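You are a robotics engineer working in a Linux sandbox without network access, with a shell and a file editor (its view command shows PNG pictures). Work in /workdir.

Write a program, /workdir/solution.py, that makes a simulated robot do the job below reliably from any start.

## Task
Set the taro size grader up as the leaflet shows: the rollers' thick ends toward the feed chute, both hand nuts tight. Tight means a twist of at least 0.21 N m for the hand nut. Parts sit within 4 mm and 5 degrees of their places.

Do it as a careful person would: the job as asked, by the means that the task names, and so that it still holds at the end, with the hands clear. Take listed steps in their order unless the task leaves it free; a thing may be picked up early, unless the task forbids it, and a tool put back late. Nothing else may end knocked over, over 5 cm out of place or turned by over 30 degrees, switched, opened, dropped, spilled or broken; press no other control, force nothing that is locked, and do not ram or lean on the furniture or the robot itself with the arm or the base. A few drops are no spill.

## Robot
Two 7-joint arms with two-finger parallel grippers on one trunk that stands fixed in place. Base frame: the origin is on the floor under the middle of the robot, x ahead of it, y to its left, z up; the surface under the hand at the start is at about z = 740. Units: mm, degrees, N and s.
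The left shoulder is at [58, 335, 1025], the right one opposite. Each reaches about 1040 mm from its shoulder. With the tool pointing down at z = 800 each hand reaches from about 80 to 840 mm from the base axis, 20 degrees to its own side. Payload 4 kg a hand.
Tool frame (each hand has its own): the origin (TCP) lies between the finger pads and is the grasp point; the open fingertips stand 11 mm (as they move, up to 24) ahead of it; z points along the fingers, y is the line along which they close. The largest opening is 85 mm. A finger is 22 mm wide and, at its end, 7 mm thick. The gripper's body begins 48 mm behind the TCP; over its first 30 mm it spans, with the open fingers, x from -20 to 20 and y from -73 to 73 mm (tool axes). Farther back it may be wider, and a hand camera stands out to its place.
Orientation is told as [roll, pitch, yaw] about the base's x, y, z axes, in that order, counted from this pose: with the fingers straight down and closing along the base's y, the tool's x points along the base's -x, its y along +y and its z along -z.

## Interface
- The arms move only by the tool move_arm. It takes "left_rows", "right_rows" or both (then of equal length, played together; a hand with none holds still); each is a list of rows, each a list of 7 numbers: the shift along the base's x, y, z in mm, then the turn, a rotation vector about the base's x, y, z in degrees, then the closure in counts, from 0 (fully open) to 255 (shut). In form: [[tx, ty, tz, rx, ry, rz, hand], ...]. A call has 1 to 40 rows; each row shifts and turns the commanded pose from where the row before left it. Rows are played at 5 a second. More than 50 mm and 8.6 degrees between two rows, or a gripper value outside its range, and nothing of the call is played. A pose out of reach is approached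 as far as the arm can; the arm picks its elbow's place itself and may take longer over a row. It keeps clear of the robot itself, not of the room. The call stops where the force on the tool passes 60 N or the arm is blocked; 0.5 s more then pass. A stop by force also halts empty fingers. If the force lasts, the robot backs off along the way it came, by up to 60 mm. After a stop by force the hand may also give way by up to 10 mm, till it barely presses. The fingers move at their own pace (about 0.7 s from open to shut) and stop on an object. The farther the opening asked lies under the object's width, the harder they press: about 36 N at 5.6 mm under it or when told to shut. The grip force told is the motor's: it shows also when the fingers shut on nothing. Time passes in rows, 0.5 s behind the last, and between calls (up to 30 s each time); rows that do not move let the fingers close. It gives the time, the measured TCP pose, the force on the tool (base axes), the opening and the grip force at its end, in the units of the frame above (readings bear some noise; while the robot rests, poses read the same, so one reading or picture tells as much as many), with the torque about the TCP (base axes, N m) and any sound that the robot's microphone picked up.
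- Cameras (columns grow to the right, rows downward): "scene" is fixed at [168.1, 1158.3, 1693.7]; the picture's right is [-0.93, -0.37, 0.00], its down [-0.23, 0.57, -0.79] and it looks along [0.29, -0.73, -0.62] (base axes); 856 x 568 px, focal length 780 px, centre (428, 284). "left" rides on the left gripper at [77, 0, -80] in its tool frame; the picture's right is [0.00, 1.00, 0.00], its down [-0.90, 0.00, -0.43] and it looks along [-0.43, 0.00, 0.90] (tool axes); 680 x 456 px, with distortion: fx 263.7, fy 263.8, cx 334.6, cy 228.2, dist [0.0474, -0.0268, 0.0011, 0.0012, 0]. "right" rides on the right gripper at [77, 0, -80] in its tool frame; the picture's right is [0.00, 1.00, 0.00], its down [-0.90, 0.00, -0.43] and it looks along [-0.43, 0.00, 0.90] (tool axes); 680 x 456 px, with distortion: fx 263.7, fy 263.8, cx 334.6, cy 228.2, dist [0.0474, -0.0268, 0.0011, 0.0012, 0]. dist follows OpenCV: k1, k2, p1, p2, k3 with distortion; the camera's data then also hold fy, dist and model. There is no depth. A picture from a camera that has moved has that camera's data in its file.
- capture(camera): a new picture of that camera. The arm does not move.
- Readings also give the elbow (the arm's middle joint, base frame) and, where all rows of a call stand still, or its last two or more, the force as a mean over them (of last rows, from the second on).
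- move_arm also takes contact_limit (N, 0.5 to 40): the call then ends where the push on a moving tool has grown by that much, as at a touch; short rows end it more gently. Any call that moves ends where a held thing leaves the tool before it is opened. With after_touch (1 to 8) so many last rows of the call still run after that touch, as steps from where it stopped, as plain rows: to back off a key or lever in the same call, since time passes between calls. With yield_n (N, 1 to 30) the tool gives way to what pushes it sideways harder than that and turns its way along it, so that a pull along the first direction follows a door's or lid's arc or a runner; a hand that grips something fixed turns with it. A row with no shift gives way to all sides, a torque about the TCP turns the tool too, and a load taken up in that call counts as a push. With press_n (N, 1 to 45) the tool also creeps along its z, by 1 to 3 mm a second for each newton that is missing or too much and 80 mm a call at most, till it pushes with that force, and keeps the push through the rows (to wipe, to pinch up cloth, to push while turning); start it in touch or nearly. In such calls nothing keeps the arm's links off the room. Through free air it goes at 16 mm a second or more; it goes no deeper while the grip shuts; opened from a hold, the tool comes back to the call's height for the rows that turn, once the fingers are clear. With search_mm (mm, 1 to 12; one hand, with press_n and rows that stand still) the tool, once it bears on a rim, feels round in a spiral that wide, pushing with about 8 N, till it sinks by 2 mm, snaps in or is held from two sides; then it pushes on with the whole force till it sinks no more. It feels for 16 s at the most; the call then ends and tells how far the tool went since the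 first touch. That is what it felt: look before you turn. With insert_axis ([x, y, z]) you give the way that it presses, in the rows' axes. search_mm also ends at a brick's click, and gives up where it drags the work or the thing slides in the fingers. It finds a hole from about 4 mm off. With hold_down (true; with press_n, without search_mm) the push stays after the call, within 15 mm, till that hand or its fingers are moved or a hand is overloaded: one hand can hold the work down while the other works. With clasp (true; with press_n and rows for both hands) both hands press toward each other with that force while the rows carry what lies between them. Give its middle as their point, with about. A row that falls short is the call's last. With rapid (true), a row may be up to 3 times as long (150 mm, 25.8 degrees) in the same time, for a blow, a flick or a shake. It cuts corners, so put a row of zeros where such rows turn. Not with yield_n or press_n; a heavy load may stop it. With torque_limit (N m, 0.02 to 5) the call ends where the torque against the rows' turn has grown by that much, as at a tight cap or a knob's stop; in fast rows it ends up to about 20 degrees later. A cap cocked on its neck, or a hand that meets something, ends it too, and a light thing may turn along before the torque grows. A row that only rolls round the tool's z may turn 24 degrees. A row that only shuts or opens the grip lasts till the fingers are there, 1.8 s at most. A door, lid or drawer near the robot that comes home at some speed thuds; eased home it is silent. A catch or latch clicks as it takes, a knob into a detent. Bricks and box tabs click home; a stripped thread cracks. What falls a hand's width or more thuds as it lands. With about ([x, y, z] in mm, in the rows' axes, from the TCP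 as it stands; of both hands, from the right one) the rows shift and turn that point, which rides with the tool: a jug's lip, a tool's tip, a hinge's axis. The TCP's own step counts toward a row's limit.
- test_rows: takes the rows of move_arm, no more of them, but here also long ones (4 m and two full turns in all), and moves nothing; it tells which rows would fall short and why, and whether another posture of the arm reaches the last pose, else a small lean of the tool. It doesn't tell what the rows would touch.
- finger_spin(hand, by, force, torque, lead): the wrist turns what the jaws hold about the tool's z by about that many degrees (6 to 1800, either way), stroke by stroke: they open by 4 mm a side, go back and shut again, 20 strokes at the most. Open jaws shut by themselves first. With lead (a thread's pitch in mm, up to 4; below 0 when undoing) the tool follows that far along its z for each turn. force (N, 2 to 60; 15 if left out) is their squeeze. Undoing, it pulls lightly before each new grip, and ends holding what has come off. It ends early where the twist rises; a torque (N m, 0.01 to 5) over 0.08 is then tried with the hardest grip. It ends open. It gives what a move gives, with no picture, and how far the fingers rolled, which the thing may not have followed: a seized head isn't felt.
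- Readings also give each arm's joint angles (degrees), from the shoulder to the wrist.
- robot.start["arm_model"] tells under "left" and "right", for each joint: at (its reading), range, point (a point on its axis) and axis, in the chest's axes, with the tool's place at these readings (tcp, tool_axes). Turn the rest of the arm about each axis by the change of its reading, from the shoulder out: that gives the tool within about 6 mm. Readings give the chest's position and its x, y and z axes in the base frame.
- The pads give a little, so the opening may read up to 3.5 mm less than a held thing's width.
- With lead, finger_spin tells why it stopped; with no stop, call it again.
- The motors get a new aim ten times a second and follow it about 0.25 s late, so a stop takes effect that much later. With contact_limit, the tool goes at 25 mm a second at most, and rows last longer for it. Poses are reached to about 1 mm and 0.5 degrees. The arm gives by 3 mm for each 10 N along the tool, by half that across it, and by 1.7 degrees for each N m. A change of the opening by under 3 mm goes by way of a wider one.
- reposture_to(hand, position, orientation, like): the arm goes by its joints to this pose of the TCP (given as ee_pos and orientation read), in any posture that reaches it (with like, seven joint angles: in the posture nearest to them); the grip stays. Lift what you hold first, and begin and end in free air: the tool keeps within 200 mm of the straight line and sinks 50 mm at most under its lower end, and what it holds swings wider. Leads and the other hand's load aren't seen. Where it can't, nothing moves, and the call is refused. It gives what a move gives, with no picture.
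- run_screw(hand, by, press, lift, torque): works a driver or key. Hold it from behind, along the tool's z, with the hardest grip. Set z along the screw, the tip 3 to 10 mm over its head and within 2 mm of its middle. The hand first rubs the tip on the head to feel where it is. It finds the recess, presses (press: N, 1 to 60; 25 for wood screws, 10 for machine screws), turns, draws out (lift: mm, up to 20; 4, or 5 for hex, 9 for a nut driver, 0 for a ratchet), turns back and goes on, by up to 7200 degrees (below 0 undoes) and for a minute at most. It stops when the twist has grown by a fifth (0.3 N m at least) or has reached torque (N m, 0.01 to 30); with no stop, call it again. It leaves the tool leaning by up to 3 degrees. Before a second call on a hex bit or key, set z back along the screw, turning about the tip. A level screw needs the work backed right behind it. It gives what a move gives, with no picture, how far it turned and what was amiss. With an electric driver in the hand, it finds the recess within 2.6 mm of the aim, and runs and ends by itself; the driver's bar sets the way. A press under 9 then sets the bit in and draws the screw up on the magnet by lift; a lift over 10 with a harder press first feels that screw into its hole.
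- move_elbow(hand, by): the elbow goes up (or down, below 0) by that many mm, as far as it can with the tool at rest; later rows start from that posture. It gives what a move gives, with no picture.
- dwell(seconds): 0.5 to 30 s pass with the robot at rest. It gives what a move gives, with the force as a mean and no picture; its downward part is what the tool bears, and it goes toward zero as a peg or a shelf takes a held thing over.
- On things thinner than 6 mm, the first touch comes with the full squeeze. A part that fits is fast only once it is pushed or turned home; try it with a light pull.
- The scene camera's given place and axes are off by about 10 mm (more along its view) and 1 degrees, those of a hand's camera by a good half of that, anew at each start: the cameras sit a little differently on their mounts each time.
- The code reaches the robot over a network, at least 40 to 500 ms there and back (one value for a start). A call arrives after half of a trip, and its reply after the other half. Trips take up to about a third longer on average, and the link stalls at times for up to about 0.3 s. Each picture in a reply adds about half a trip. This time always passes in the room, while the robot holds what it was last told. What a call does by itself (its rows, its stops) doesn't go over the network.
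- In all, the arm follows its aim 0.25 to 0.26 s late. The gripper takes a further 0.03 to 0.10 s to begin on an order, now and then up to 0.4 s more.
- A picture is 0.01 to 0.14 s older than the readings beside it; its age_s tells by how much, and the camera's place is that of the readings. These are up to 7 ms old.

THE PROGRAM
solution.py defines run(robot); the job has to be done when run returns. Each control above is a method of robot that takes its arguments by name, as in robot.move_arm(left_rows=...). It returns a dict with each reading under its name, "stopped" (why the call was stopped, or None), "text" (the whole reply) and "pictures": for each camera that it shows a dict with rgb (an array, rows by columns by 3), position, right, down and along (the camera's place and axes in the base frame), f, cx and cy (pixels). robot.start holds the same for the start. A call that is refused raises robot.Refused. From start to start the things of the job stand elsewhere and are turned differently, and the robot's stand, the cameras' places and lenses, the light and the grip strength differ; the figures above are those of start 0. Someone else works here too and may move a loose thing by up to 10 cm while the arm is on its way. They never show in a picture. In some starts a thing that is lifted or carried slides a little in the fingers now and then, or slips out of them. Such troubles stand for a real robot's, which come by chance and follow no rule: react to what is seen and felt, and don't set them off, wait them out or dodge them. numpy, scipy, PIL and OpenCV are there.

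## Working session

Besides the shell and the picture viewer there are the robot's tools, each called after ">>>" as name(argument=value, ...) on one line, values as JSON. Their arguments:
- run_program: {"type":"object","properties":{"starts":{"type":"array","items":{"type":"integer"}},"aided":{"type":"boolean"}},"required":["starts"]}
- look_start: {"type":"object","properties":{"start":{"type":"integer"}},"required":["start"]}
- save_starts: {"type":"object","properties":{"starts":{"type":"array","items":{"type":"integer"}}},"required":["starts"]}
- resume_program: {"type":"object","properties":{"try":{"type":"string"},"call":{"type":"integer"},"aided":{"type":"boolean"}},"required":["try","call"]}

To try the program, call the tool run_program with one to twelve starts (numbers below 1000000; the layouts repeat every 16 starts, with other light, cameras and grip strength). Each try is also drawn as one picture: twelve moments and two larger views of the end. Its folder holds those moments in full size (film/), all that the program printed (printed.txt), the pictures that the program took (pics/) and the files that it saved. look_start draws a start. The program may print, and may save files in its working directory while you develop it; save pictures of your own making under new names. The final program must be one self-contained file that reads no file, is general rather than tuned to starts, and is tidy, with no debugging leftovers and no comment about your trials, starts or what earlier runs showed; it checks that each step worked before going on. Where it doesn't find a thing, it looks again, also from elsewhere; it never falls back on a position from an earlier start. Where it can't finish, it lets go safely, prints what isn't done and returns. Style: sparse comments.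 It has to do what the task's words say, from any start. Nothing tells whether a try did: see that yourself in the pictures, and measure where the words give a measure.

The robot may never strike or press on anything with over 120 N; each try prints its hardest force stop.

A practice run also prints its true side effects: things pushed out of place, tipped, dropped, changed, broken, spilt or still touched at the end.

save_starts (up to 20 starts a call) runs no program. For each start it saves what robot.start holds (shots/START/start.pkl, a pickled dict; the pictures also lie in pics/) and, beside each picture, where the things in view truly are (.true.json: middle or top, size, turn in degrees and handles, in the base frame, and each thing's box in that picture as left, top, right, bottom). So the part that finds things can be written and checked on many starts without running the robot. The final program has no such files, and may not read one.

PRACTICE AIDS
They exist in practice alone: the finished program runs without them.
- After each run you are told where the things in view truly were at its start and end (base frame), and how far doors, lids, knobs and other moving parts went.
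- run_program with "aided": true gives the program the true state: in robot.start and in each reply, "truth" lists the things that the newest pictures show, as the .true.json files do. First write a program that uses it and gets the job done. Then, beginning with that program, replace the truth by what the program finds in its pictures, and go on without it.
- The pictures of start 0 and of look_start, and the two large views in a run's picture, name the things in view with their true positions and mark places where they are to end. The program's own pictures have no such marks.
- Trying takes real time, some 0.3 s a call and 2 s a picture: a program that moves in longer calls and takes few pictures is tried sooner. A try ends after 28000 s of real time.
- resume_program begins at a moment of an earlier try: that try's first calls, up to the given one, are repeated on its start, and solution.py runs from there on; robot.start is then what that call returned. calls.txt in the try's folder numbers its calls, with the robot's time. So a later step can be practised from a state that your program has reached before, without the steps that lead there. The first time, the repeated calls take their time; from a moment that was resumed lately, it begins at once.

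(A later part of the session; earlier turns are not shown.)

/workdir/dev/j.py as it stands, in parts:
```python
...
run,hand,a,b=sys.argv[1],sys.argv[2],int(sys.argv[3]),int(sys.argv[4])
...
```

>>> run_program(starts=[51,54,55,56,57,58,64,65,66,67,68,69])

```text
start 51: the program ran to its end; ended at 1531 s after 498 calls; force stops 0; side effects: none; picture: runs/020_start51/film.png
truly, at the start (base frame, mm): green grade cup middle [625.0, -270.0, 768.0], turned -115.0 degrees; yellow grade cup middle [460.0, -391.0, 768.0], turned -119.0 degrees; orange grade cup middle [768.0, -429.0, 768.0], turned 49.0 degrees; red grade cup middle [419.0, -207.0, 768.0], turned -9.0 degrees; stepped roller middle [477.0, 67.0, 770.0], turned -91.0 degrees; keeper bar middle [513.0, 339.0, 745.0], turned 79.0 degrees; stepped roller middle [549.0, 66.0, 770.0], turned -91.0 degrees; keeper bar middle [565.0, 454.0, 745.0], turned 132.0 degrees; feed chute middle [717.0, 415.0, 766.0], turned -143.0 degrees; hand nut middle [383.0, 173.0, 749.0], turned 172.0 degrees; hand nut middle [876.0, 247.0, 749.0], turned 77.0 degrees; roller rest middle [512.0, 66.0, 756.0], turned -91.0 degrees
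truly, at the end (base frame, mm): green grade cup middle [694.0, 150.0, 774.0], turned -90.0 degrees; yellow grade cup middle [694.0, 69.0, 774.0], turned -90.0 degrees; orange grade cup middle [695.0, -17.0, 774.0], turned 90.0 degrees; red grade cup middle [694.0, -102.0, 774.0], turned -90.0 degrees; stepped roller middle [659.0, 24.0, 858.0], turned -90.0 degrees; keeper bar middle [694.0, 204.0, 870.0], turned 90.0 degrees; stepped roller middle [729.0, 24.0, 858.0], turned -90.0 degrees; keeper bar middle [693.0, -153.0, 870.0], turned -90.0 degrees; feed chute middle [693.0, 273.0, 903.0], turned -90.0 degrees; hand nut middle [624.0, 204.0, 884.0], turned -136.0 degrees; hand nut middle [624.0, -154.0, 884.0], turned -40.0 degrees; roller rest middle [512.0, 66.0, 756.0], turned -91.0 degrees
setback: the arm fell short
setback: stopped in row 7 (left hand): the held thing left the tool
setback: stopped in row 14 (right hand): the held thing left the tool
[]

start 54: the program ran to its end; ended at 1503 s after 455 calls; force stops 0; side effects: none; picture: runs/020_start54/film.png
truly, at the start (base frame, mm): green grade cup middle [751.0, -283.0, 768.0], turned -90.0 degrees; yellow grade cup middle [460.0, -404.0, 768.0], turned 134.0 degrees; orange grade cup middle [754.0, -448.0, 768.0], turned -55.0 degrees; red grade cup middle [569.0, -219.0, 768.0], turned -97.0 degrees; stepped roller middle [490.0, 62.0, 770.0], turned -91.0 degrees; keeper bar middle [565.0, 389.0, 745.0], turned -106.0 degrees; stepped roller middle [562.0, 61.0, 770.0], turned -91.0 degrees; keeper bar middle [572.0, 518.0, 745.0], turned 118.0 degrees; feed chute middle [743.0, 383.0, 766.0], turned -44.0 degrees; hand nut middle [414.0, 335.0, 749.0], turned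 127.0 degrees; hand nut middle [390.0, -39.0, 749.0], turned -100.0 degrees; roller rest middle [525.0, 62.0, 756.0], turned -91.0 degrees
truly, at the end (base frame, mm): green grade cup middle [694.0, 153.0, 774.0], turned -90.0 degrees; yellow grade cup middle [695.0, 68.0, 774.0], turned -90.0 degrees; orange grade cup middle [693.0, -18.0, 774.0], turned -90.0 degrees; red grade cup middle [694.0, -103.0, 774.0], turned -90.0 degrees; stepped roller middle [729.0, 24.0, 858.0], turned -90.0 degrees; keeper bar middle [694.0, 204.0, 870.0], turned -90.0 degrees; stepped roller middle [660.0, 24.0, 858.0], turned -90.0 degrees; keeper bar middle [694.0, -153.0, 870.0], turned -90.0 degrees; feed chute middle [694.0, 273.0, 903.0], turned -90.0 degrees; hand nut middle [624.0, 204.0, 884.0], turned 135.0 degrees
setback: stopped in row 10 (right hand): the held thing left the tool
[]

start 55: the program ran to its end; ended at 1692 s after 481 calls; force stops 0; side effects: none; picture: runs/020_start55/film.png
truly, at the start (base frame, mm): green grade cup middle [724.0, -387.0, 768.0], turned -110.0 degrees; yellow grade cup middle [438.0, -528.0, 768.0], turned 17.0 degrees; orange grade cup middle [676.0, -530.0, 768.0], turned 171.0 degrees; red grade cup middle [475.0, -353.0, 768.0], turned -78.0 degrees; stepped roller middle [465.0, -41.0, 770.0], turned -94.0 degrees; keeper bar middle [355.0, 265.0, 745.0], turned 6.0 degrees; stepped roller middle [537.0, -45.0, 770.0], turned -94.0 degrees; keeper bar middle [534.0, 259.0, 745.0], turned -128.0 degrees; feed chute middle [615.0, 434.0, 766.0], turned 122.0 degrees; hand nut middle [667.0, 260.0, 749.0], turned -171.0 degrees; hand nut middle [332.0, 42.0, 749.0], turned 170.0 degrees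; roller rest middle [500.0, -43.0, 756.0], turned -94.0 degrees
truly, at the end (base frame, mm): green grade cup middle [695.0, 54.0, 774.0], turned -89.0 degrees; yellow grade cup middle [694.0, -32.0, 774.0], turned 90.0 degrees; orange grade cup middle [694.0, -117.0, 774.0], turned -90.0 degrees; red grade cup middle [693.0, -202.0, 774.0], turned -90.0 degrees; stepped roller middle [729.0, -76.0, 858.0], turned -90.0 degrees; keeper bar middle [694.0, -254.0, 870.0], turned -90.0 degrees; stepped roller middle [660.0, -76.0, 858.0], turned -90.0 degrees; keeper bar middle [693.0, 104.0, 870.0], turned -90.0 degrees; feed chute middle [695.0, 174.0, 903.0], turned -90.0 degrees; hand nut middle [624.0, -254.0, 884.0], turned 168.0 degrees; hand nut middle [624.0, 104.0, 884.0], turned -148.0 degrees
setback: it has left the fingers
[]

start 56: the program ran to its end; ended at 1400 s after 438 calls; force stops 0; side effects: none; picture: runs/020_start56/film.png
truly, at the start (base frame, mm): green grade cup middle [732.0, -238.0, 768.0], turned -112.0 degrees; yellow grade cup middle [555.0, -426.0, 768.0], turned 168.0 degrees; orange grade cup middle [720.0, -393.0, 768.0], turned 33.0 degrees; red grade cup middle [464.0, -260.0, 768.0], turned -103.0 degrees; stepped roller middle [483.0, 50.0, 770.0], turned -92.0 degrees; keeper bar middle [346.0, 205.0, 745.0], turned -131.0 degrees; stepped roller middle [555.0, 48.0, 770.0], turned -92.0 degrees; keeper bar middle [431.0, 369.0, 745.0], turned -118.0 degrees; feed chute middle [704.0, 390.0, 766.0], turned 86.0 degrees; hand nut middle [396.0, 103.0, 749.0], turned 97.0 degrees; hand nut middle [487.0, 486.0, 749.0], turned -86.0 degrees; roller rest middle [518.0, 49.0, 756.0], turned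 -92.0 degrees
truly, at the end (base frame, mm): green grade cup middle [695.0, 153.0, 774.0], turned -90.0 degrees; yellow grade cup middle [695.0, 68.0, 774.0], turned -91.0 degrees; orange grade cup middle [694.0, -17.0, 774.0], turned 90.0 degrees; red grade cup middle [694.0, -101.0, 774.0], turned -90.0 degrees; stepped roller middle [729.0, 24.0, 858.0], turned -90.0 degrees; keeper bar middle [694.0, -153.0, 870.0], turned 90.0 degrees; stepped roller middle [659.0, 24.0, 858.0], turned -90.0 degrees; keeper bar middle [694.0, 203.0, 870.0], turned -90.0 degrees; feed chute middle [694.0, 273.0, 903.0], turned -90.0 degrees; hand nut middle [624.0, -154.0, 884.0], turned -35.0 degrees; hand nut middle [624.0, 204.0, 884.0], turned 131.0 degrees
[]

start 57: the program ran to its end; ended at 1383 s after 414 calls; force stops 0; side effects: none; picture: runs/020_start57/film.png
truly, at the start (base frame, mm): green grade cup middle [694.0, -226.0, 768.0], turned -74.0 degrees; yellow grade cup middle [464.0, -377.0, 768.0], turned -64.0 degrees; orange grade cup middle [658.0, -398.0, 768.0], turned -62.0 degrees; red grade cup middle [476.0, -214.0, 768.0], turned 116.0 degrees; stepped roller middle [486.0, 69.0, 770.0], turned -90.0 degrees; keeper bar middle [590.0, 393.0, 745.0], turned -55.0 degrees; stepped roller middle [558.0, 68.0, 770.0], turned -90.0 degrees; keeper bar middle [425.0, 371.0, 745.0], turned -24.0 degrees; feed chute middle [785.0, 468.0, 766.0], turned 55.0 degrees; hand nut middle [541.0, 561.0, 749.0], turned 95.0 degrees; hand nut middle [420.0, 10.0, 749.0], turned 168.0 degrees; roller rest middle [521.0, 69.0, 756.0], turned -90.0 degrees
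truly, at the end (base frame, mm): green grade cup middle [694.0, 153.0, 774.0], turned -90.0 degrees; yellow grade cup middle [695.0, 68.0, 774.0], turned 90.0 degrees; orange grade cup middle [695.0, -17.0, 774.0], turned 90.0 degrees; red grade cup middle [693.0, -102.0, 774.0], turned 90.0 degrees; stepped roller middle [729.0, 24.0, 858.0], turned -90.0 degrees; keeper bar middle [694.0, 205.0, 870.0], turned -90.0 degrees; stepped roller middle [659.0, 27.0, 858.0], turned -90.0 degrees; keeper bar middle [694.0, -153.0, 870.0], turned 90.0 degrees; feed chute middle [694.0, 273.0, 903.0], turned -90.0 degrees; hand nut middle [624.0, 204.0, 884.0], turned -35.0 degrees; hand nut middle [624.0, -154.0, 884.0], turned 41.0 degrees; roller rest middle [521.0, 69.0, 756.0], turned -90.0 degrees
setback: things are not where they were
[]

start 58: the program ran to its end; ended at 1626 s after 467 calls; force stops 0; side effects: none; picture: runs/020_start58/film.png
truly, at the start (base frame, mm): green grade cup middle [757.0, -365.0, 768.0], turned -99.0 degrees; yellow grade cup middle [529.0, -518.0, 768.0], turned -17.0 degrees; orange grade cup middle [811.0, -514.0, 768.0], turned 123.0 degrees; red grade cup middle [474.0, -360.0, 768.0], turned 43.0 degrees; stepped roller middle [463.0, 14.0, 770.0], turned -100.0 degrees; keeper bar middle [743.0, 322.0, 745.0], turned 174.0 degrees; stepped roller middle [534.0, 2.0, 770.0], turned -100.0 degrees; keeper bar middle [511.0, 332.0, 745.0], turned -88.0 degrees; feed chute middle [552.0, 430.0, 766.0], turned 75.0 degrees; hand nut middle [398.0, 263.0, 749.0], turned 17.0 degrees; hand nut middle [653.0, 254.0, 749.0], turned -147.0 degrees; roller rest middle [497.0, 8.0, 756.0], turned -100.0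 degrees
truly, at the end (base frame, mm): green grade cup middle [695.0, 53.0, 774.0], turned -90.0 degrees; yellow grade cup middle [695.0, -34.0, 774.0], turned 90.0 degrees; red grade cup middle [695.0, -202.0, 774.0], turned 90.0 degrees; stepped roller middle [660.0, -76.0, 858.0], turned -90.0 degrees; keeper bar middle [694.0, -254.0, 870.0], turned -90.0 degrees; stepped roller middle [729.0, -76.0, 858.0], turned -90.0 degrees; keeper bar middle [694.0, 104.0, 870.0], turned -90.0 degrees; feed chute middle [694.0, 174.0, 903.0], turned -90.0 degrees; hand nut middle [624.0, 104.0, 884.0], turned 74.0 degrees; hand nut middle [624.0, -254.0, 884.0], turned -156.0 degrees
[]

start 64: the program ran to its end; ended at 1540 s after 443 calls; force stops 0; side effects: none; picture: runs/020_start64/film.png
truly, at the start (base frame, mm): green grade cup middle [775.0, -267.0, 768.0], turned -150.0 degrees; yellow grade cup middle [556.0, -425.0, 768.0], turned 127.0 degrees; orange grade cup middle [795.0, -439.0, 768.0], turned -19.0 degrees; red grade cup middle [581.0, -242.0, 768.0], turned 68.0 degrees; stepped roller middle [484.0, 42.0, 770.0], turned -87.0 degrees; keeper bar middle [393.0, 346.0, 745.0], turned 72.0 degrees; stepped roller middle [556.0, 46.0, 770.0], turned -87.0 degrees; keeper bar middle [643.0, 522.0, 745.0], turned 64.0 degrees; feed chute middle [688.0, 381.0, 766.0], turned -159.0 degrees; hand nut middle [355.0, 126.0, 749.0], turned -1.0 degrees; hand nut middle [405.0, 20.0, 749.0], turned 142.0 degrees; roller rest middle [519.0, 44.0, 756.0], turned -87.0 degrees
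truly, at the end (base frame, mm): green grade cup middle [694.0, 153.0, 774.0], turned -90.0 degrees; yellow grade cup middle [694.0, 68.0, 774.0], turned -90.0 degrees; orange grade cup middle [695.0, -18.0, 774.0], turned 90.0 degrees; red grade cup middle [695.0, -102.0, 774.0], turned -91.0 degrees; stepped roller middle [660.0, 25.0, 858.0], turned -90.0 degrees; keeper bar middle [694.0, 204.0, 870.0], turned 90.0 degrees; stepped roller middle [729.0, 24.0, 858.0], turned -90.0 degrees; keeper bar middle [694.0, -154.0, 870.0], turned 90.0 degrees; feed chute middle [694.0, 273.0, 903.0], turned -90.0 degrees; hand nut middle [624.0, 204.0, 884.0], turned 35.0 degrees; hand nut middle [624.0, -154.0, 884.0], turned 169.0 degrees
setback: stopped in row 10 (left hand): the held thing left the tool
setback: stopped in row 11 (left hand): the held thing left the tool
[]

start 65: the program ran to its end; ended at 1696 s after 467 calls; force stops 0; side effects: none; picture: runs/020_start65/film.png
truly, at the start (base frame, mm): green grade cup middle [696.0, -229.0, 768.0], turned -94.0 degrees; yellow grade cup middle [527.0, -379.0, 768.0], turned 2.0 degrees; orange grade cup middle [704.0, -372.0, 768.0], turned -152.0 degrees; red grade cup middle [465.0, -238.0, 768.0], turned 87.0 degrees; stepped roller middle [477.0, 26.0, 770.0], turned -94.0 degrees; keeper bar middle [520.0, 343.0, 745.0], turned 113.0 degrees; stepped roller middle [549.0, 21.0, 770.0], turned -94.0 degrees; keeper bar middle [689.0, 549.0, 745.0], turned -6.0 degrees; feed chute middle [479.0, 475.0, 766.0], turned 24.0 degrees; hand nut middle [773.0, 366.0, 749.0], turned -63.0 degrees; hand nut middle [873.0, 377.0, 749.0], turned -27.0 degrees; roller rest middle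 [512.0, 24.0, 756.0], turned -94.0 degrees
truly, at the end (base frame, mm): green grade cup middle [695.0, 153.0, 774.0], turned -90.0 degrees; yellow grade cup middle [694.0, 67.0, 774.0], turned 90.0 degrees; orange grade cup middle [694.0, -17.0, 774.0], turned -90.0 degrees; red grade cup middle [694.0, -102.0, 774.0], turned 89.0 degrees; stepped roller middle [729.0, 24.0, 858.0], turned -90.0 degrees; keeper bar middle [694.0, 205.0, 870.0], turned 90.0 degrees; stepped roller middle [660.0, 25.0, 858.0], turned -90.0 degrees; keeper bar middle [693.0, -153.0, 870.0], turned -90.0 degrees; feed chute middle [694.0, 273.0, 903.0], turned -90.0 degrees; hand nut middle [624.0, 204.0, 884.0], turned 0.0 degrees; hand nut middle [624.0, -154.0, 884.0], turned -1.0 degrees
[]

start 66: the simulator could not run this start; take another

start 67: the program ran to its end; ended at 1545 s after 424 calls; force stops 0; side effects: none; picture: runs/020_start67/film.png
truly, at the start (base frame, mm): green grade cup middle [625.0, -270.0, 768.0], turned -115.0 degrees; yellow grade cup middle [460.0, -391.0, 768.0], turned -119.0 degrees; orange grade cup middle [768.0, -429.0, 768.0], turned 49.0 degrees; red grade cup middle [419.0, -207.0, 768.0], turned -9.0 degrees; stepped roller middle [477.0, 67.0, 770.0], turned -91.0 degrees; keeper bar middle [513.0, 339.0, 745.0], turned 79.0 degrees; stepped roller middle [549.0, 66.0, 770.0], turned -91.0 degrees; keeper bar middle [565.0, 454.0, 745.0], turned 132.0 degrees; feed chute middle [717.0, 415.0, 766.0], turned -143.0 degrees; hand nut middle [383.0, 173.0, 749.0], turned 172.0 degrees; hand nut middle [876.0, 247.0, 749.0], turned 77.0 degrees; roller rest middle [512.0, 66.0, 756.0], turned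 -91.0 degrees
truly, at the end (base frame, mm): green grade cup middle [694.0, 151.0, 774.0], turned -90.0 degrees; yellow grade cup middle [695.0, 68.0, 774.0], turned -90.0 degrees; orange grade cup middle [694.0, -16.0, 774.0], turned 90.0 degrees; red grade cup middle [694.0, -103.0, 774.0], turned -90.0 degrees; stepped roller middle [660.0, 24.0, 858.0], turned -90.0 degrees; keeper bar middle [693.0, 204.0, 870.0], turned 90.0 degrees; stepped roller middle [729.0, 24.0, 858.0], turned -90.0 degrees; keeper bar middle [694.0, -153.0, 870.0], turned -90.0 degrees; feed chute middle [694.0, 274.0, 903.0], turned -90.0 degrees; hand nut middle [624.0, 204.0, 884.0], turned -151.0 degrees; roller rest middle [512.0, 66.0, 756.0], turned -91.0 degrees
setback: things are not where they were
[]

start 68: the program ran to its end; ended at 1411 s after 432 calls; force stops 0; side effects: none; picture: runs/020_start68/film.png
truly, at the start (base frame, mm): green grade cup middle [691.0, -261.0, 768.0], turned -57.0 degrees; yellow grade cup middle [376.0, -324.0, 768.0], turned 16.0 degrees; orange grade cup middle [765.0, -421.0, 768.0], turned 159.0 degrees; red grade cup middle [548.0, -280.0, 768.0], turned 7.0 degrees; stepped roller middle [469.0, 72.0, 770.0], turned -87.0 degrees; keeper bar middle [458.0, 441.0, 745.0], turned -46.0 degrees; stepped roller middle [541.0, 76.0, 770.0], turned -87.0 degrees; keeper bar middle [683.0, 508.0, 745.0], turned -82.0 degrees; feed chute middle [636.0, 381.0, 766.0], turned -120.0 degrees; hand nut middle [470.0, 341.0, 749.0], turned 88.0 degrees; hand nut middle [397.0, 212.0, 749.0], turned 148.0 degrees; roller rest middle [504.0, 74.0, 756.0], turned -87.0 degrees; leaflet middle [882.0, 128.0, 873.0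], turned -90.0 degrees
truly, at the end (base frame, mm): green grade cup middle [693.0, 152.0, 774.0], turned -89.0 degrees; yellow grade cup middle [693.0, 68.0, 774.0], turned -89.0 degrees; orange grade cup middle [694.0, -18.0, 774.0], turned -90.0 degrees; red grade cup middle [694.0, -103.0, 774.0], turned -90.0 degrees; stepped roller middle [729.0, 24.0, 858.0], turned -90.0 degrees; keeper bar middle [693.0, -154.0, 870.0], turned 90.0 degrees; stepped roller middle [659.0, 24.0, 858.0], turned -90.0 degrees; keeper bar middle [693.0, 204.0, 870.0], turned -90.0 degrees; feed chute middle [694.0, 273.0, 903.0], turned -90.0 degrees; hand nut middle [624.0, 204.0, 884.0], turned 169.0 degrees; roller rest middle [504.0, 74.0, 756.0], turned -87.0 degrees
setback: it has left the fingers
[]

start 69: the program ran to its end; ended at 1695 s after 507 calls; force stops 0; side effects: none; picture: runs/020_start69/film.png
truly, at the start (base frame, mm): green grade cup middle [757.0, -254.0, 768.0], turned 170.0 degrees; yellow grade cup middle [564.0, -435.0, 768.0], turned -31.0 degrees; orange grade cup middle [887.0, -402.0, 768.0], turned -89.0 degrees; red grade cup middle [505.0, -231.0, 768.0], turned -171.0 degrees; stepped roller middle [476.0, 83.0, 770.0], turned -91.0 degrees; keeper bar middle [483.0, 477.0, 745.0], turned -126.0 degrees; stepped roller middle [548.0, 82.0, 770.0], turned -91.0 degrees; keeper bar middle [412.0, 337.0, 745.0], turned -75.0 degrees; feed chute middle [724.0, 489.0, 766.0], turned -29.0 degrees; hand nut middle [613.0, 336.0, 749.0], turned 63.0 degrees; hand nut middle [366.0, -36.0, 749.0], turned -12.0 degrees; roller rest middle [512.0, 83.0, 756.0], turned -91.0 degrees
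truly, at the end (base frame, mm): green grade cup middle [695.0, 153.0, 774.0], turned 91.0 degrees; yellow grade cup middle [694.0, 68.0, 774.0], turned 90.0 degrees; orange grade cup middle [694.0, -18.0, 774.0], turned -90.0 degrees; red grade cup middle [693.0, -102.0, 774.0], turned 90.0 degrees; stepped roller middle [729.0, 23.0, 858.0], turned -90.0 degrees; keeper bar middle [694.0, 205.0, 870.0], turned -90.0 degrees; stepped roller middle [659.0, 25.0, 858.0], turned -90.0 degrees; keeper bar middle [693.0, -154.0, 870.0], turned 90.0 degrees; feed chute middle [694.0, 273.0, 903.0], turned -90.0 degrees; hand nut middle [624.0, 204.0, 884.0], turned -53.0 degrees; hand nut middle [624.0, -154.0, 884.0], turned 36.0 degrees; roller rest middle [511.0, 83.0, 756.0], turned -91.0 degrees
setback: stopped in row 9 (left hand): the held thing left the tool
[]
```

```bash
cd /workdir; for s in 51 54 55 56 57 58 64 65 67 68 69; do echo "== $s"; grep -E "PLAN|SETBACK|VERIFY|yielded|slid|\* " runs/020_start$s/trace.txt | grep -vE "finger_spin|touch" | sed -E 's/\[([0-9]+) t=[0-9]+ cpu=[0-9]+\]/\1/' | awk '{ if ($2=="PLAN") printf "\n%s %s %s %s %s", $1,$3,$4,$5,$6; else if ($2=="VERIFY") printf " V%s/%s", $(NF-1),$NF; else printf " | %s", substr($0,1,130)}'; echo; done | cut -c1-420 > /tmp/o; head -c 14000 /tmp/o
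```

```text
== 51
 | 19    * move_arm {} left hand out of reach, approached as far as the arm can: row 4 (row 4: joint 1 at its end (1 is at the should | 19 SETBACK the arm fell short
68 red cup right seat V0.76/1.0
95 orange cup right seat V0.87/1.1
117 yellow cup right seat V0.97/0.8
141 green cup right seat | 151   slid green cup [-0.22  2.89 -0.66 -0.05  0.2  -0.06] m 0.81 w 0.29 n 161 c 0.81 | 159 yielded [-0.18 -0.08  2.54] [-0.19  0.05 -0.28] [0.8 0.4 1.5] [-0.07, 0.06, -0.05] | 163   slid green cup [-0.    0.4  -2.7   0.67  0.   -0.03] m 0.79 w 0.29 n 171 c 0.78 V0.77/3.1
184 roller left seat (549,114,781 | 198   slid roller [-0.19  0.59 -0.12 -0.09  0.01 -0.21] m 0.96 w 0.92 n 152 c 0.86 V0.94/0.8
216 roller left seat (476,115,781 | 227   slid roller [-0.07  1.16  0.14 -0.48  0.03 -0.14] m 0.96 w 0.94 n 150 c 0.88 V0.90/0.9
251 keeper bar left seat | 263    * move_arm {} stopped in row 7 (left hand): the held thing left the tool; the commanded pose is now the measured one | 263 SETBACK stopped in row 7 (left hand): the held thing left the tool; the commanded pose is now the measured one
275 keeper bar left seat V0.66/1.4
304 keeper bar left seat V0.70/0.9
333 hand nut left seat V0.92/1.0
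365 hand nut left stage
385 hand nut right seat | 403    * move_arm {} heard: thud | stopped in row 14 (right hand): the held thing left the tool; the commanded pose is now the mea | 403 SETBACK stopped in row 14 (right hand): the held thing left the tool; the commanded pose is now the measured one
417 hand nut right seat V0.90/0.4
460 feed chute left seat V0.80/0.7
== 54

50 red cup right seat | 60   slid red cup [ 0.56 -0.27 -5.33 -0.34 -0.62  0.3 ] m 1.00 w 1.00 n 187 c 0.89 V0.80/1.6
74 orange cup right seat V0.79/0.6
102 yellow cup right seat | 110    * move_arm {} stopped in row 10 (right hand): the held thing left the tool; the commanded pose is now the measured one | 110 SETBACK stopped in row 10 (right hand): the held thing left the tool; the commanded pose is now the measured one
122 yellow cup right seat V0.86/1.7
152 green cup right seat | 166   slid green cup [-0.01 -0.21 -0.71  0.28  0.02  0.02] m 0.92 w 0.81 n 200 c 0.83 V0.71/1.6
188 roller left seat (491,110,781 | 203   slid roller [ 0.09  2.41 -1.17  0.16 -0.   -0.01] m 0.97 w 0.90 n 142 c 0.88 V0.89/1.2
224 roller left seat (563,109,781 | 240   slid roller [-0.1   1.99 -0.08  0.04 -0.01 -0.09] m 0.95 w 0.90 n 143 c 0.90 V0.87/1.1
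267 keeper bar left seat | 282   slid keeper bar [-1.08  0.01  0.54 -0.05 -0.16  0.16] m 0.63 w 0.61 n 111 c 0.61 | 293 yielded [-0.84 -0.18 -1.14] [ 0.06  0.76 -0.1 ] [ 0.4 -0.1  2.7] [-0.03, 0.1, -0.01] V0.74/0.5
300 keeper bar left seat V0.68/0.8
332 hand nut left seat V0.91/0.6
356 hand nut right seat V0.92/0.6
410 feed chute left seat V0.75/1.2
== 55

49 red cup right seat | 60   slid red cup [ 0.73 -0.   -6.92 -0.06 -0.95  0.37] m 0.99 w 0.97 n 191 c 0.90 V0.79/1.7
73 orange cup right seat V0.80/1.0
99 yellow cup right seat | 111   slid yellow cup [-0.37  0.13 -3.56 -0.44  0.21  0.32] m 0.95 w 0.86 n 228 c 0.81 | 116 yielded [-0.59  0.83  6.5 ] [-0.19  0.46 -0.09] [ 0.5 -0.4  2.1] [0.12, 0.01, -0.02] V0.93/1.0
131 green cup right seat V0.75/1.7
165 roller right seat (467,7,781 V0.78/1.7
193 roller right seat (539,3,781 | 206   slid roller [ 0.4  -0.3  -3.56 -0.21  0.03  0.  ] m 0.98 w 0.73 n 114 c 0.93 V0.85/1.7
233 keeper bar left seat | 245 SETBACK it has left the fingers | 247    * move_arm {} stopped in row 1 (left hand): the held thing left the tool; the commanded pose is now the measured one
256 keeper bar left seat V0.74/1.1
290 keeper bar right seat V0.66/1.3
338 hand nut left seat V0.97/0.5
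367 hand nut left stage
389 hand nut right seat | 406   slid hand nut [-1.01  0.13 -0.65  0.11 -0.48  0.04] m 0.97 w 0.95 n 63 c 0.81 V0.90/0.4
439 feed chute left seat V0.76/1.1
== 56

49 red cup right seat | 59   slid red cup [ 0.82 -0.66 -0.34 -0.65 -0.77  0.33] m 0.91 w 0.79 n 194 c 0.84 V0.72/2.0
72 orange cup right seat V0.83/1.6
94 yellow cup right seat V0.91/1.5
119 green cup right seat V0.75/1.4
156 roller left seat (485,98,781 | 169   slid roller [-0.07  1.27 -0.59  0.02 -0.06  0.06] m 0.97 w 0.90 n 139 c 0.89 V0.90/1.0
190 roller left seat (556,96,781 | 204   slid roller [-0.01  1.33 -0.29 -0.16 -0.02  0.14] m 0.95 w 0.90 n 137 c 0.89 V0.79/1.4
231 keeper bar left seat | 244   slid keeper bar [-3.81 -0.34 -4.24 -0.17  0.8  -0.08] m 0.68 w 0.34 n 114 c 0.65 | 257 yielded [-3.19 -0.85 -2.51] [0.03 1.4  0.04] [0.5 0.9 0.6] [-0.01, 0.05, 0.02] V0.73/0.7
264 keeper bar right seat V0.74/1.1
304 hand nut left seat | 322   slid hand nut [-0.81 -0.13 -0.89 -0.04  1.76  0.01] m 0.97 w 0.92 n 63 c 0.81 | 334 yielded [-1.77  0.43  6.21] [-0.35  0.04  0.35] [ 0.4 -0.7 -0.1] [0.01, 0.07, -0.08] V0.92/0.9
346 hand nut right seat V0.89/1.0
398 feed chute left seat V0.73/0.9
== 57

50 red cup right seat | 60   slid red cup [ 0.03  0.51  0.52  0.25 -0.39  0.34] m 0.91 w 0.82 n 182 c 0.80 V0.82/2.2
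79 orange cup right seat V0.76/0.9
107 yellow cup right seat | 109 SETBACK things are not where they were
119 yellow cup right seat | 138 yielded [0.37 0.72 6.76] [ 0.01  0.25 -0.21] [-1.  -0.4  1.6] [0.12, -0.02, -0.01] V0.90/1.1
155 green cup right seat | 167   slid green cup [ 0.34  1.17 -0.32  0.2  -0.3  -0.5 ] m 0.81 w 0.33 n 165 c 0.72 V0.73/1.3
189 roller left seat (485,118,781 | 202   slid roller [-0.38  0.76  0.27 -0.36 -0.07 -0.42] m 0.96 w 0.86 n 134 c 0.88 V0.94/1.0
218 roller left seat (557,117,781 V0.80/2.5
250 keeper bar left seat V0.74/0.7
274 keeper bar left seat V0.70/0.9
304 hand nut left seat V0.92/0.4
334 hand nut right seat | 350   slid hand nut [-0.96  0.27  0.33  0.07  0.42  0.08] m 0.95 w 0.91 n 59 c 0.80 V0.91/0.9
374 feed chute left seat V0.76/0.4
== 58

48 red cup right seat | 57   slid red cup [-0.29 -0.25 -0.04  0.02 -0.38  0.29] m 0.95 w 0.86 n 188 c 0.84 V0.70/1.4
73 orange cup right seat | 85   slid orange cup [ 0.09  0.92  1.12 -0.34 -0.11 -0.19] m 0.82 w 0.58 n 229 c 0.75 V0.71/1.8
95 yellow cup right seat | 107   slid yellow cup [-0.53 -0.   -0.28 -0.57  0.62  0.06] m 0.87 w 0.73 n 201 c 0.75 V0.89/1.4
122 green cup right seat V0.74/0.8
156 roller right seat (542,48,781 V0.83/2.0
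184 roller right seat (471,60,781 | 193   slid roller [-0.04  1.03 -0.03  0.31  0.   -0.03] m 0.95 w 0.86 n 111 c 0.89 | 206 yielded [-0.11 -0.41  4.76] [-0.1  -0.58 -0.11] [ 0.7  1.  -0.4] [-0.29, 0.0, -0.01] | 210   slid roller [ 0.05 -0.53  0.27 -0.8   0.07 -0.14] m 0.92 w 0.79 n 109 c 0.86 V0.78/1.1
234 keeper bar left seat V0.68/1.4
267 keeper bar left stage
289 keeper bar right seat V0.80/1.0
333 hand nut left seat V0.92/0.9
362 hand nut left stage
380 hand nut right seat V0.86/0.8
428 feed chute left seat V0.64/1.6
== 64

48 red cup right seat | 63   slid red cup [-0.24 -1.86 -4.95 -2.89  0.22  0.66] m 0.81 w 0.68 n 202 c 0.67 V0.79/1.2
78 orange cup right seat V0.86/1.3
106 yellow cup right seat | 119   slid yellow cup [-0.36  1.78 -5.28  0.33  0.21  0.17] m 0.98 w 0.95 n 221 c 0.88 V0.92/0.4
134 green cup right seat V0.74/0.8
164 roller left seat (553,94,781 | 176   slid roller [-0.03  1.75 -1.23  0.24 -0.06  0.01] m 0.95 w 0.81 n 151 c 0.87 V0.93/1.1
195 roller left seat (481,90,781 V0.80/1.4
236 keeper bar left seat V0.71/0.5
264 keeper bar left seat V0.80/1.1
298 hand nut left seat V0.91/0.8
326 hand nut right seat | 343   slid hand nut [ 0.54  0.29  0.97  0.18 -0.67 -0.06] m 0.97 w 0.92 n 63 c 0.80 V0.93/1.2
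365 feed chute left seat | 375    * move_arm {} stopped in row 10 (left hand): the held thing left the tool; the commanded pose is now the measured one | 375 SETBACK stopped in row 10 (left hand): the held thing left the tool; the commanded pose is now the measured one
385 feed chute left seat | 392    * move_arm {} stopped in row 11 (left hand): the held thing left the tool; the commanded pose is now the measured one | 392 SETBACK stopped in row 11 (left hand): the held thing left the tool; the commanded pose is now the measured one
403 feed chute left seat | 414   slid feed chute [ 3.6  -0.56 -5.63 -0.64 -3.75  0.12] m 0.80 w 0.63 n 216 c 0.74 | 416   slid feed chute [-2.52  0.8   1.97  0.48  2.84  0.29] m 0.90 w 0.75 n 212 c 0.86 V0.75/1.1
== 65

48 red cup right seat | 58   slid red cup [ 0.24 -0.15  0.03  0.1  -0.66  0.36] m 0.99 w 0.98 n 191 c 0.93 V0.75/1.8
70 orange cup right seat V0.82/0.9
94 yellow cup right seat | 105   slid yellow cup [-0.18 -0.07 -0.26 -0.32  0.29  0.21] m 0.98 w 0.91 n 222 c 0.85 V0.90/1.6
116 green cup right seat | 131   slid green cup [-0.5  -0.06  0.5   0.38  0.46  0.  ] m 0.93 w 0.84 n 219 c 0.85 V0.76/1.1
152 roller left seat (480,74,781 | 165   slid roller [-0.42  1.44 -1.06  0.02 -0.13 -0.07] m 0.96 w 0.92 n 137 c 0.88 V0.87/1.5
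185 roller left seat (552,69,781 | 199   slid roller [-0.48  1.44 -0.03 -0.02 -0.11 -0.  ] m 0.94 w 0.88 n 134 c 0.88 V0.76/0.9
226 keeper bar left seat V0.74/1.2
256 keeper bar left seat | 271   slid keeper bar [ 1.08 -0.44 -0.33 -0.19  0.88  0.13] m 0.97 w 0.95 n 131 c 0.93 V0.78/1.4
299 hand nut left stage
325 hand nut left seat V0.91/1.0
361 hand nut left stage
384 hand nut right seat | 401   slid hand nut [-2.62 -0.05 -1.    0.06  0.7   0.01] m 0.98 w 0.96 n 61 c 0.85 | 406 yielded [-0.95  0.42  6.13] [-0.34 -0.2   0.18] [-0.3 -0.4  2.2] [0.03, 0.02, 0.02] V0.89/0.4
426 feed chute left seat V0.59/0.9
== 67

50 red cup right seat | 62   slid red cup [ 0.03 -0.14  0.17 -0.35 -0.8   0.32] m 0.91 w 0.80 n 194 c 0.86 V0.79/2.5
73 orange cup right seat V0.87/1.8
97 yellow cup right seat V0.95/1.4
121 green cup right seat | 134   slid green cup [-0.24  1.39  0.05 -0.02  0.45  0.16] m 0.82 w 0.37 n 154 c 0.80 V0.79/2.1
155 roller left seat (548,113,781 | 166   slid roller [-0.05  0.97 -0.34 -0.13 -0.06  0.09] m 0.97 w 0.96 n 155 c 0.84 V0.86/1.1
185 roller left seat (477,114,781 | 199   slid roller [ 0.03  1.63 -0.36 -0.1  -0.03  0.16] m 0.95 w 0.86 n 149 c 0.88 V0.75/1.0
227 keeper bar left seat V0.75/1.7
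257 keeper bar left seat V0.61/3.1
292 hand nut left seat | 302   slid hand nut [-0.16 -0.32  0.76 -0.   -0.46  0.17] m 0.97 w 0.93 n 62 c 0.81 V0.92/1.0
317 hand nut left stage | 329   slid hand nut [ 0.06  0.85 -0.25 -0.36  0.11 -0.05] m 0.92 w 0.83 n 65 c 0.81
336 hand nut right seat | 339 SETBACK things are not where they were
346 hand nut right seat | 363 yielded [-1.05  0.16  7.03] [-0.4  -0.21  0.54] [-0.5 -0.6  2.9] [0.03, 0.02, 0.01] V0.88/0.7
382 feed chute left seat V0.78/1.5
== 68

49 red cup right seat | 63   slid red cup [ 0.48 -0.13  0.07 -0.13 -0.89  0.32] m 0.97 w 0.94 n 184 c 0.84 V0.81/1.0
75 orange cup right seat V0.87/1.0
105 yellow cup right seat | 119   slid yellow cup [-0.16 -0.78  1.27 -0.35  0.38 -0.84] m 0.82 w 0.59 n 222 c 0.70 V0.92/1.9
134 green cup right seat | 144   slid green cup [ 0.13  0.03  0.13 -0.43  0.36 -1.27] m 0.77 w 0.69 n 175 c 0.71 V0.82/2.3
167 roller left seat (466,119,781 | 178   slid roller [  3.59   1.2  -14.95   0.34   0.04   0.03] m 0.92 w 0.60 n 158 c 0.87 V0.89/0.9
190 roller left seat (538,123,781 | 204   slid roller [-0.28  0.59 -0.51 -0.08  0.09  0.07] m 0.96 w 0.86 n 127 c 0.89 V0.83/1.0
231 keeper bar left seat | 246 SETBACK it has left the fingers | 248    * move_arm {} stopped in row 1 (left hand): the held thing left the tool; the commanded pose is now the measured one
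257 keeper bar left seat V0.73/1.2
284 keeper bar left seat | 300   slid keeper bar [ 0.85  0.18 -2.62  0.17  0.29 -0.07] m 0.98 w 0.78 n 181 c 0.95 V0.75/1.4
317 hand nut left seat V0.89/0.8
347 hand nut right seat V0.90/0.5
389 feed chute left seat V0.65/0.6
== 69

48 red cup right seat | 64   slid red cup [ 0.13 -0.08  0.79  0.06 -0.74  0.16] m 0.91 w 0.72 n 186 c 0.80 V0.82/1.3
81 orange cup right seat | 93   slid orange cup [-1.13 -0.01 -2.13  0.04  0.92 -0.01] m 1.00 w 1.00 n 130 c 0.95 V0.84/1.7
105 yellow cup right seat | 128 yielded [-0.48 -0.26  0.23] [-0.19  0.06 -0.27] [0.3 0.3 1.7] [-0.02, 0.04, -0.04] V0.90/0.9
135 green cup right stage | 149   slid green cup [-0.09 -0.15 -0.11  0.01 -0.57 -0.4 ] m 0.92 w 0.68 n 189 c 0.87
156 green cup left seat | 171   slid green cup [-0.27 -1.5  -2.39  0.68  0.04 -0.68] m 0.72 w 0.32 n 221 c 0.60 V0.72/2.8
194 roller left seat (477,130,781 | 204   slid roller [-0.37  1.88 -1.46  0.15  0.14  0.05] m 0.93 w 0.67 n 150 c 0.85 V0.80/1.1
223 roller left seat (549,129,781 V0.74/1.1
264 keeper bar left seat V0.71/0.5
291 keeper bar left seat | 303    * move_arm {} stopped in row 9 (left hand): the held thing left the tool; the commanded pose is now the measured one | 303 SETBACK stopped in row 9 (left hand): the held thing left the tool; the commanded pose is now the measured one
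314 keeper bar left seat V0.61/2.5
359 hand nut right seat | 373   slid hand nut [-0.81 -0.16  0.49  0.05  0.02  0.07] m 0.98 w 0.96 n 61 c 0.82 V0.90/0.3
394 hand nut left stage | 416   slid hand nut [ 0.61 -2.13  0.21 -0.46 -0.42  0.22] m 0.97 w 0.94 n 66 c 0.84
423 hand nut left seat V0.89/0.5
470 feed chute left seat V0.67/0.7
```

View /workdir/runs/020_start68/film.png

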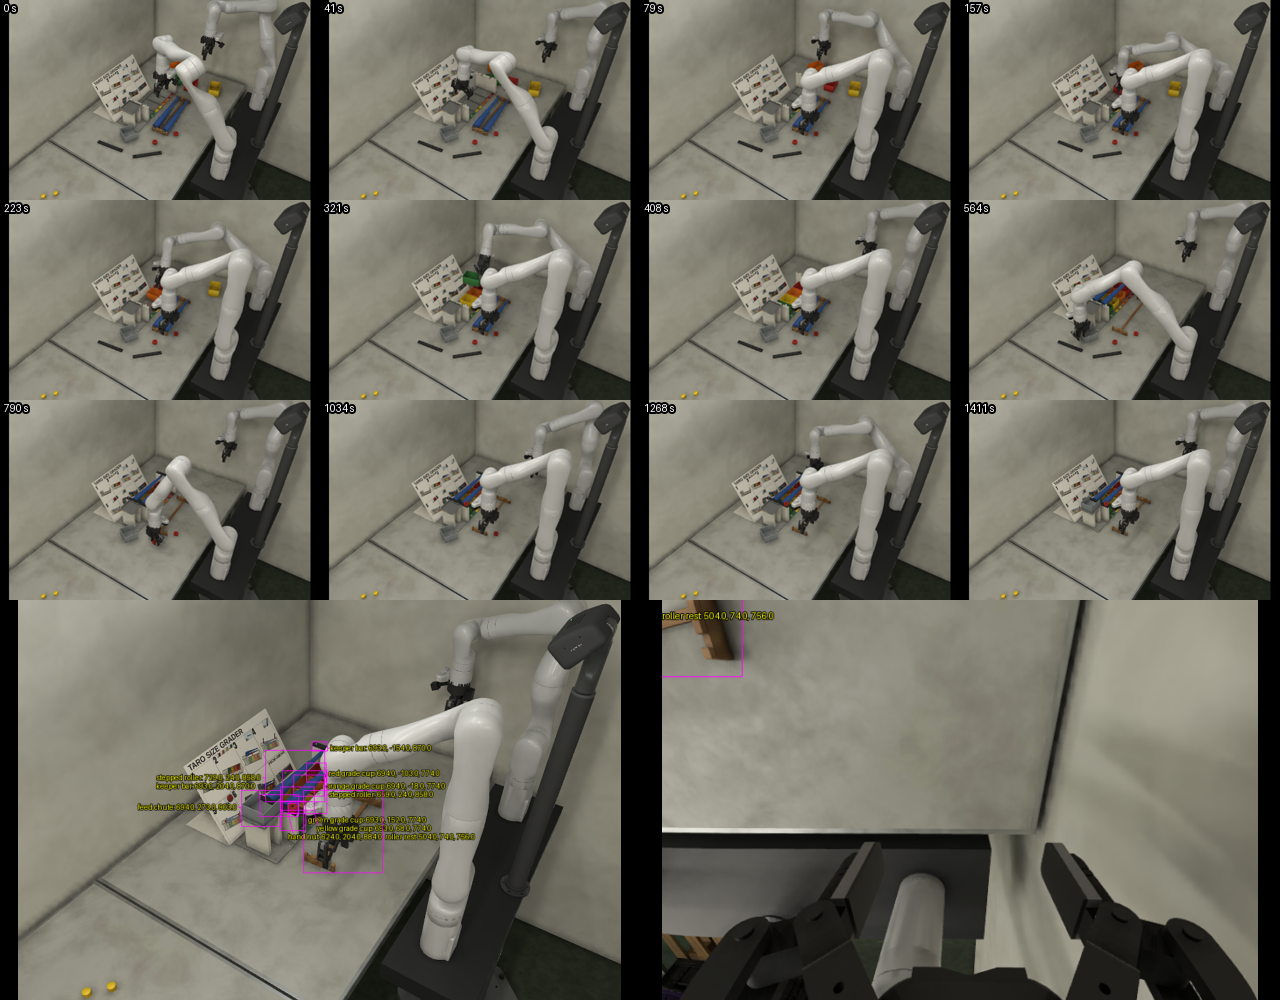

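```bash
cd /workdir; cat dev/j.py; python3 dev/j.py runs/020_start51 left 0 30 | cut -c1-200; sed -n 1,8p runs/020_start51/trace.txt | cut -c1-400; cat > dev/last.py <<'E'
import sys,glob,cv2,numpy as np
ims=[]
for r in sys.argv[1:]:
    f=[p for p in sorted(glob.glob(f'/workdir/runs/{r}/pics/*.png'),key=lambda p:int(p.split('/')[-1].split('_')[0])) if 'scene' not in p][-3:]
    row=[cv2.resize(cv2.imread(p),(510,342),interpolation=cv2.INTER_AREA) for p in f]
    cv2.putText(row[0],r,(5,20),0,.7,(0,255,255),2); ims.append(np.hstack(row))
cv2.imwrite('/tmp/a.png',np.vstack(ims))
E
python3 dev/last.py 020_start54 020_start58 020_start67 020_start68
```

```text
import sys,pickle,numpy as np
run,hand,a,b=sys.argv[1],sys.argv[2],int(sys.argv[3]),int(sys.argv[4])
f=open(f'/workdir/runs/{run}/log.pkl','rb')
for n in range(b+1):
    name,kw,r=pickle.load(f)
    if n<a: continue
    if name=='capture': print(n,'capture',kw['camera']); continue
    rows=kw.get(hand+'_rows',[]); I=lambda v:' '.join('%d'%round(x) for x in v)
    print(n,name[5:],len(rows),'d',I(np.sum(rows,0)[:6]) if rows else '','| pos',I(r[hand+'_ee_pos']),'| ori',I(r[hand+'_orientation']),'| j',I(r[hand+'_joint angles']),'| elb',I(r[hand+'_elbow']),'| w',r[hand+'_grip_width'],(r.get('stopped') or '')[:90])
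[19 t=34 cpu=4]    * move_arm {} left hand out of reach, approached as far as the arm can: row 4 (row 4: joint 1 at its end (1 is at the shoulder); short by 11.0 mm and 5.0 degrees)
[19 t=34 cpu=4] SETBACK the arm fell short
[68 t=108 cpu=11] grader [693.85  25.87 740.    -0.    -0.     0.02] [array([ 2.53, -0.82,  7.99, -0.25, -0.45, -0.37, -0.  ]), array([ 1.46, -4.61, -6.95,  0.33,  0.25, -0.49, -0.  ])] [(array([693.91,  25.99, 740.  ,  -0.  ,  -0.  ,   0.03]), np.float64(0.8090943975441289)), (array([693.8 ,  25.75, 740.  ,  -0.  ,  -0.  ,  -0.  ]), np.float64(0.8155825589706933))]
[68 t=108 cpu=15]   rate red cup 6 [ 419.06 -206.53  740.     -0.      0.     80.65] m 0.76 w 0.72 c 0.98 n 1013 delta [ 1.83 -0.89  0.    0.    0.   -1.11]
[68 t=108 cpu=17]   rate orange cup 6 [ 767.46 -428.58  740.     -0.      0.    139.51] m 0.82 w 0.76 c 0.99 n 942 delta [-0.01 -2.14 -0.   -0.    0.    3.26]
[68 t=108 cpu=19]   rate yellow cup 6 [ 460.24 -390.83  740.     -0.     -0.    -29.28] m 0.68 w 0.54 c 0.99 n 939 delta [-1.61  2.97  0.    0.   -0.    3.76]
[68 t=108 cpu=19]   rate yellow cup 6 [ 435.02 -399.04  740.     -0.      0.     60.81] m 0.36 w 0.11 c 0.56 n 847 delta [-17.66  18.28   0.    -0.    -0.     3.84]
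[68 t=108 cpu=19]   rate yellow cup 4 [ 460.23 -390.83  740.     -0.     -0.    -29.29] m 0.68 w 0.55 c 0.99 n 939 delta [-1.62  2.97  0.    0.   -0.    3.74]Traceback (most recent call last):
  File "/workdir/dev/j.py", line 3, in <module>
    f=open(f'/workdir/runs/{run}/log.pkl','rb')
FileNotFoundError: [Errno 2] No such file or directory: '/workdir/runs/runs/020_start51/log.pkl'
```

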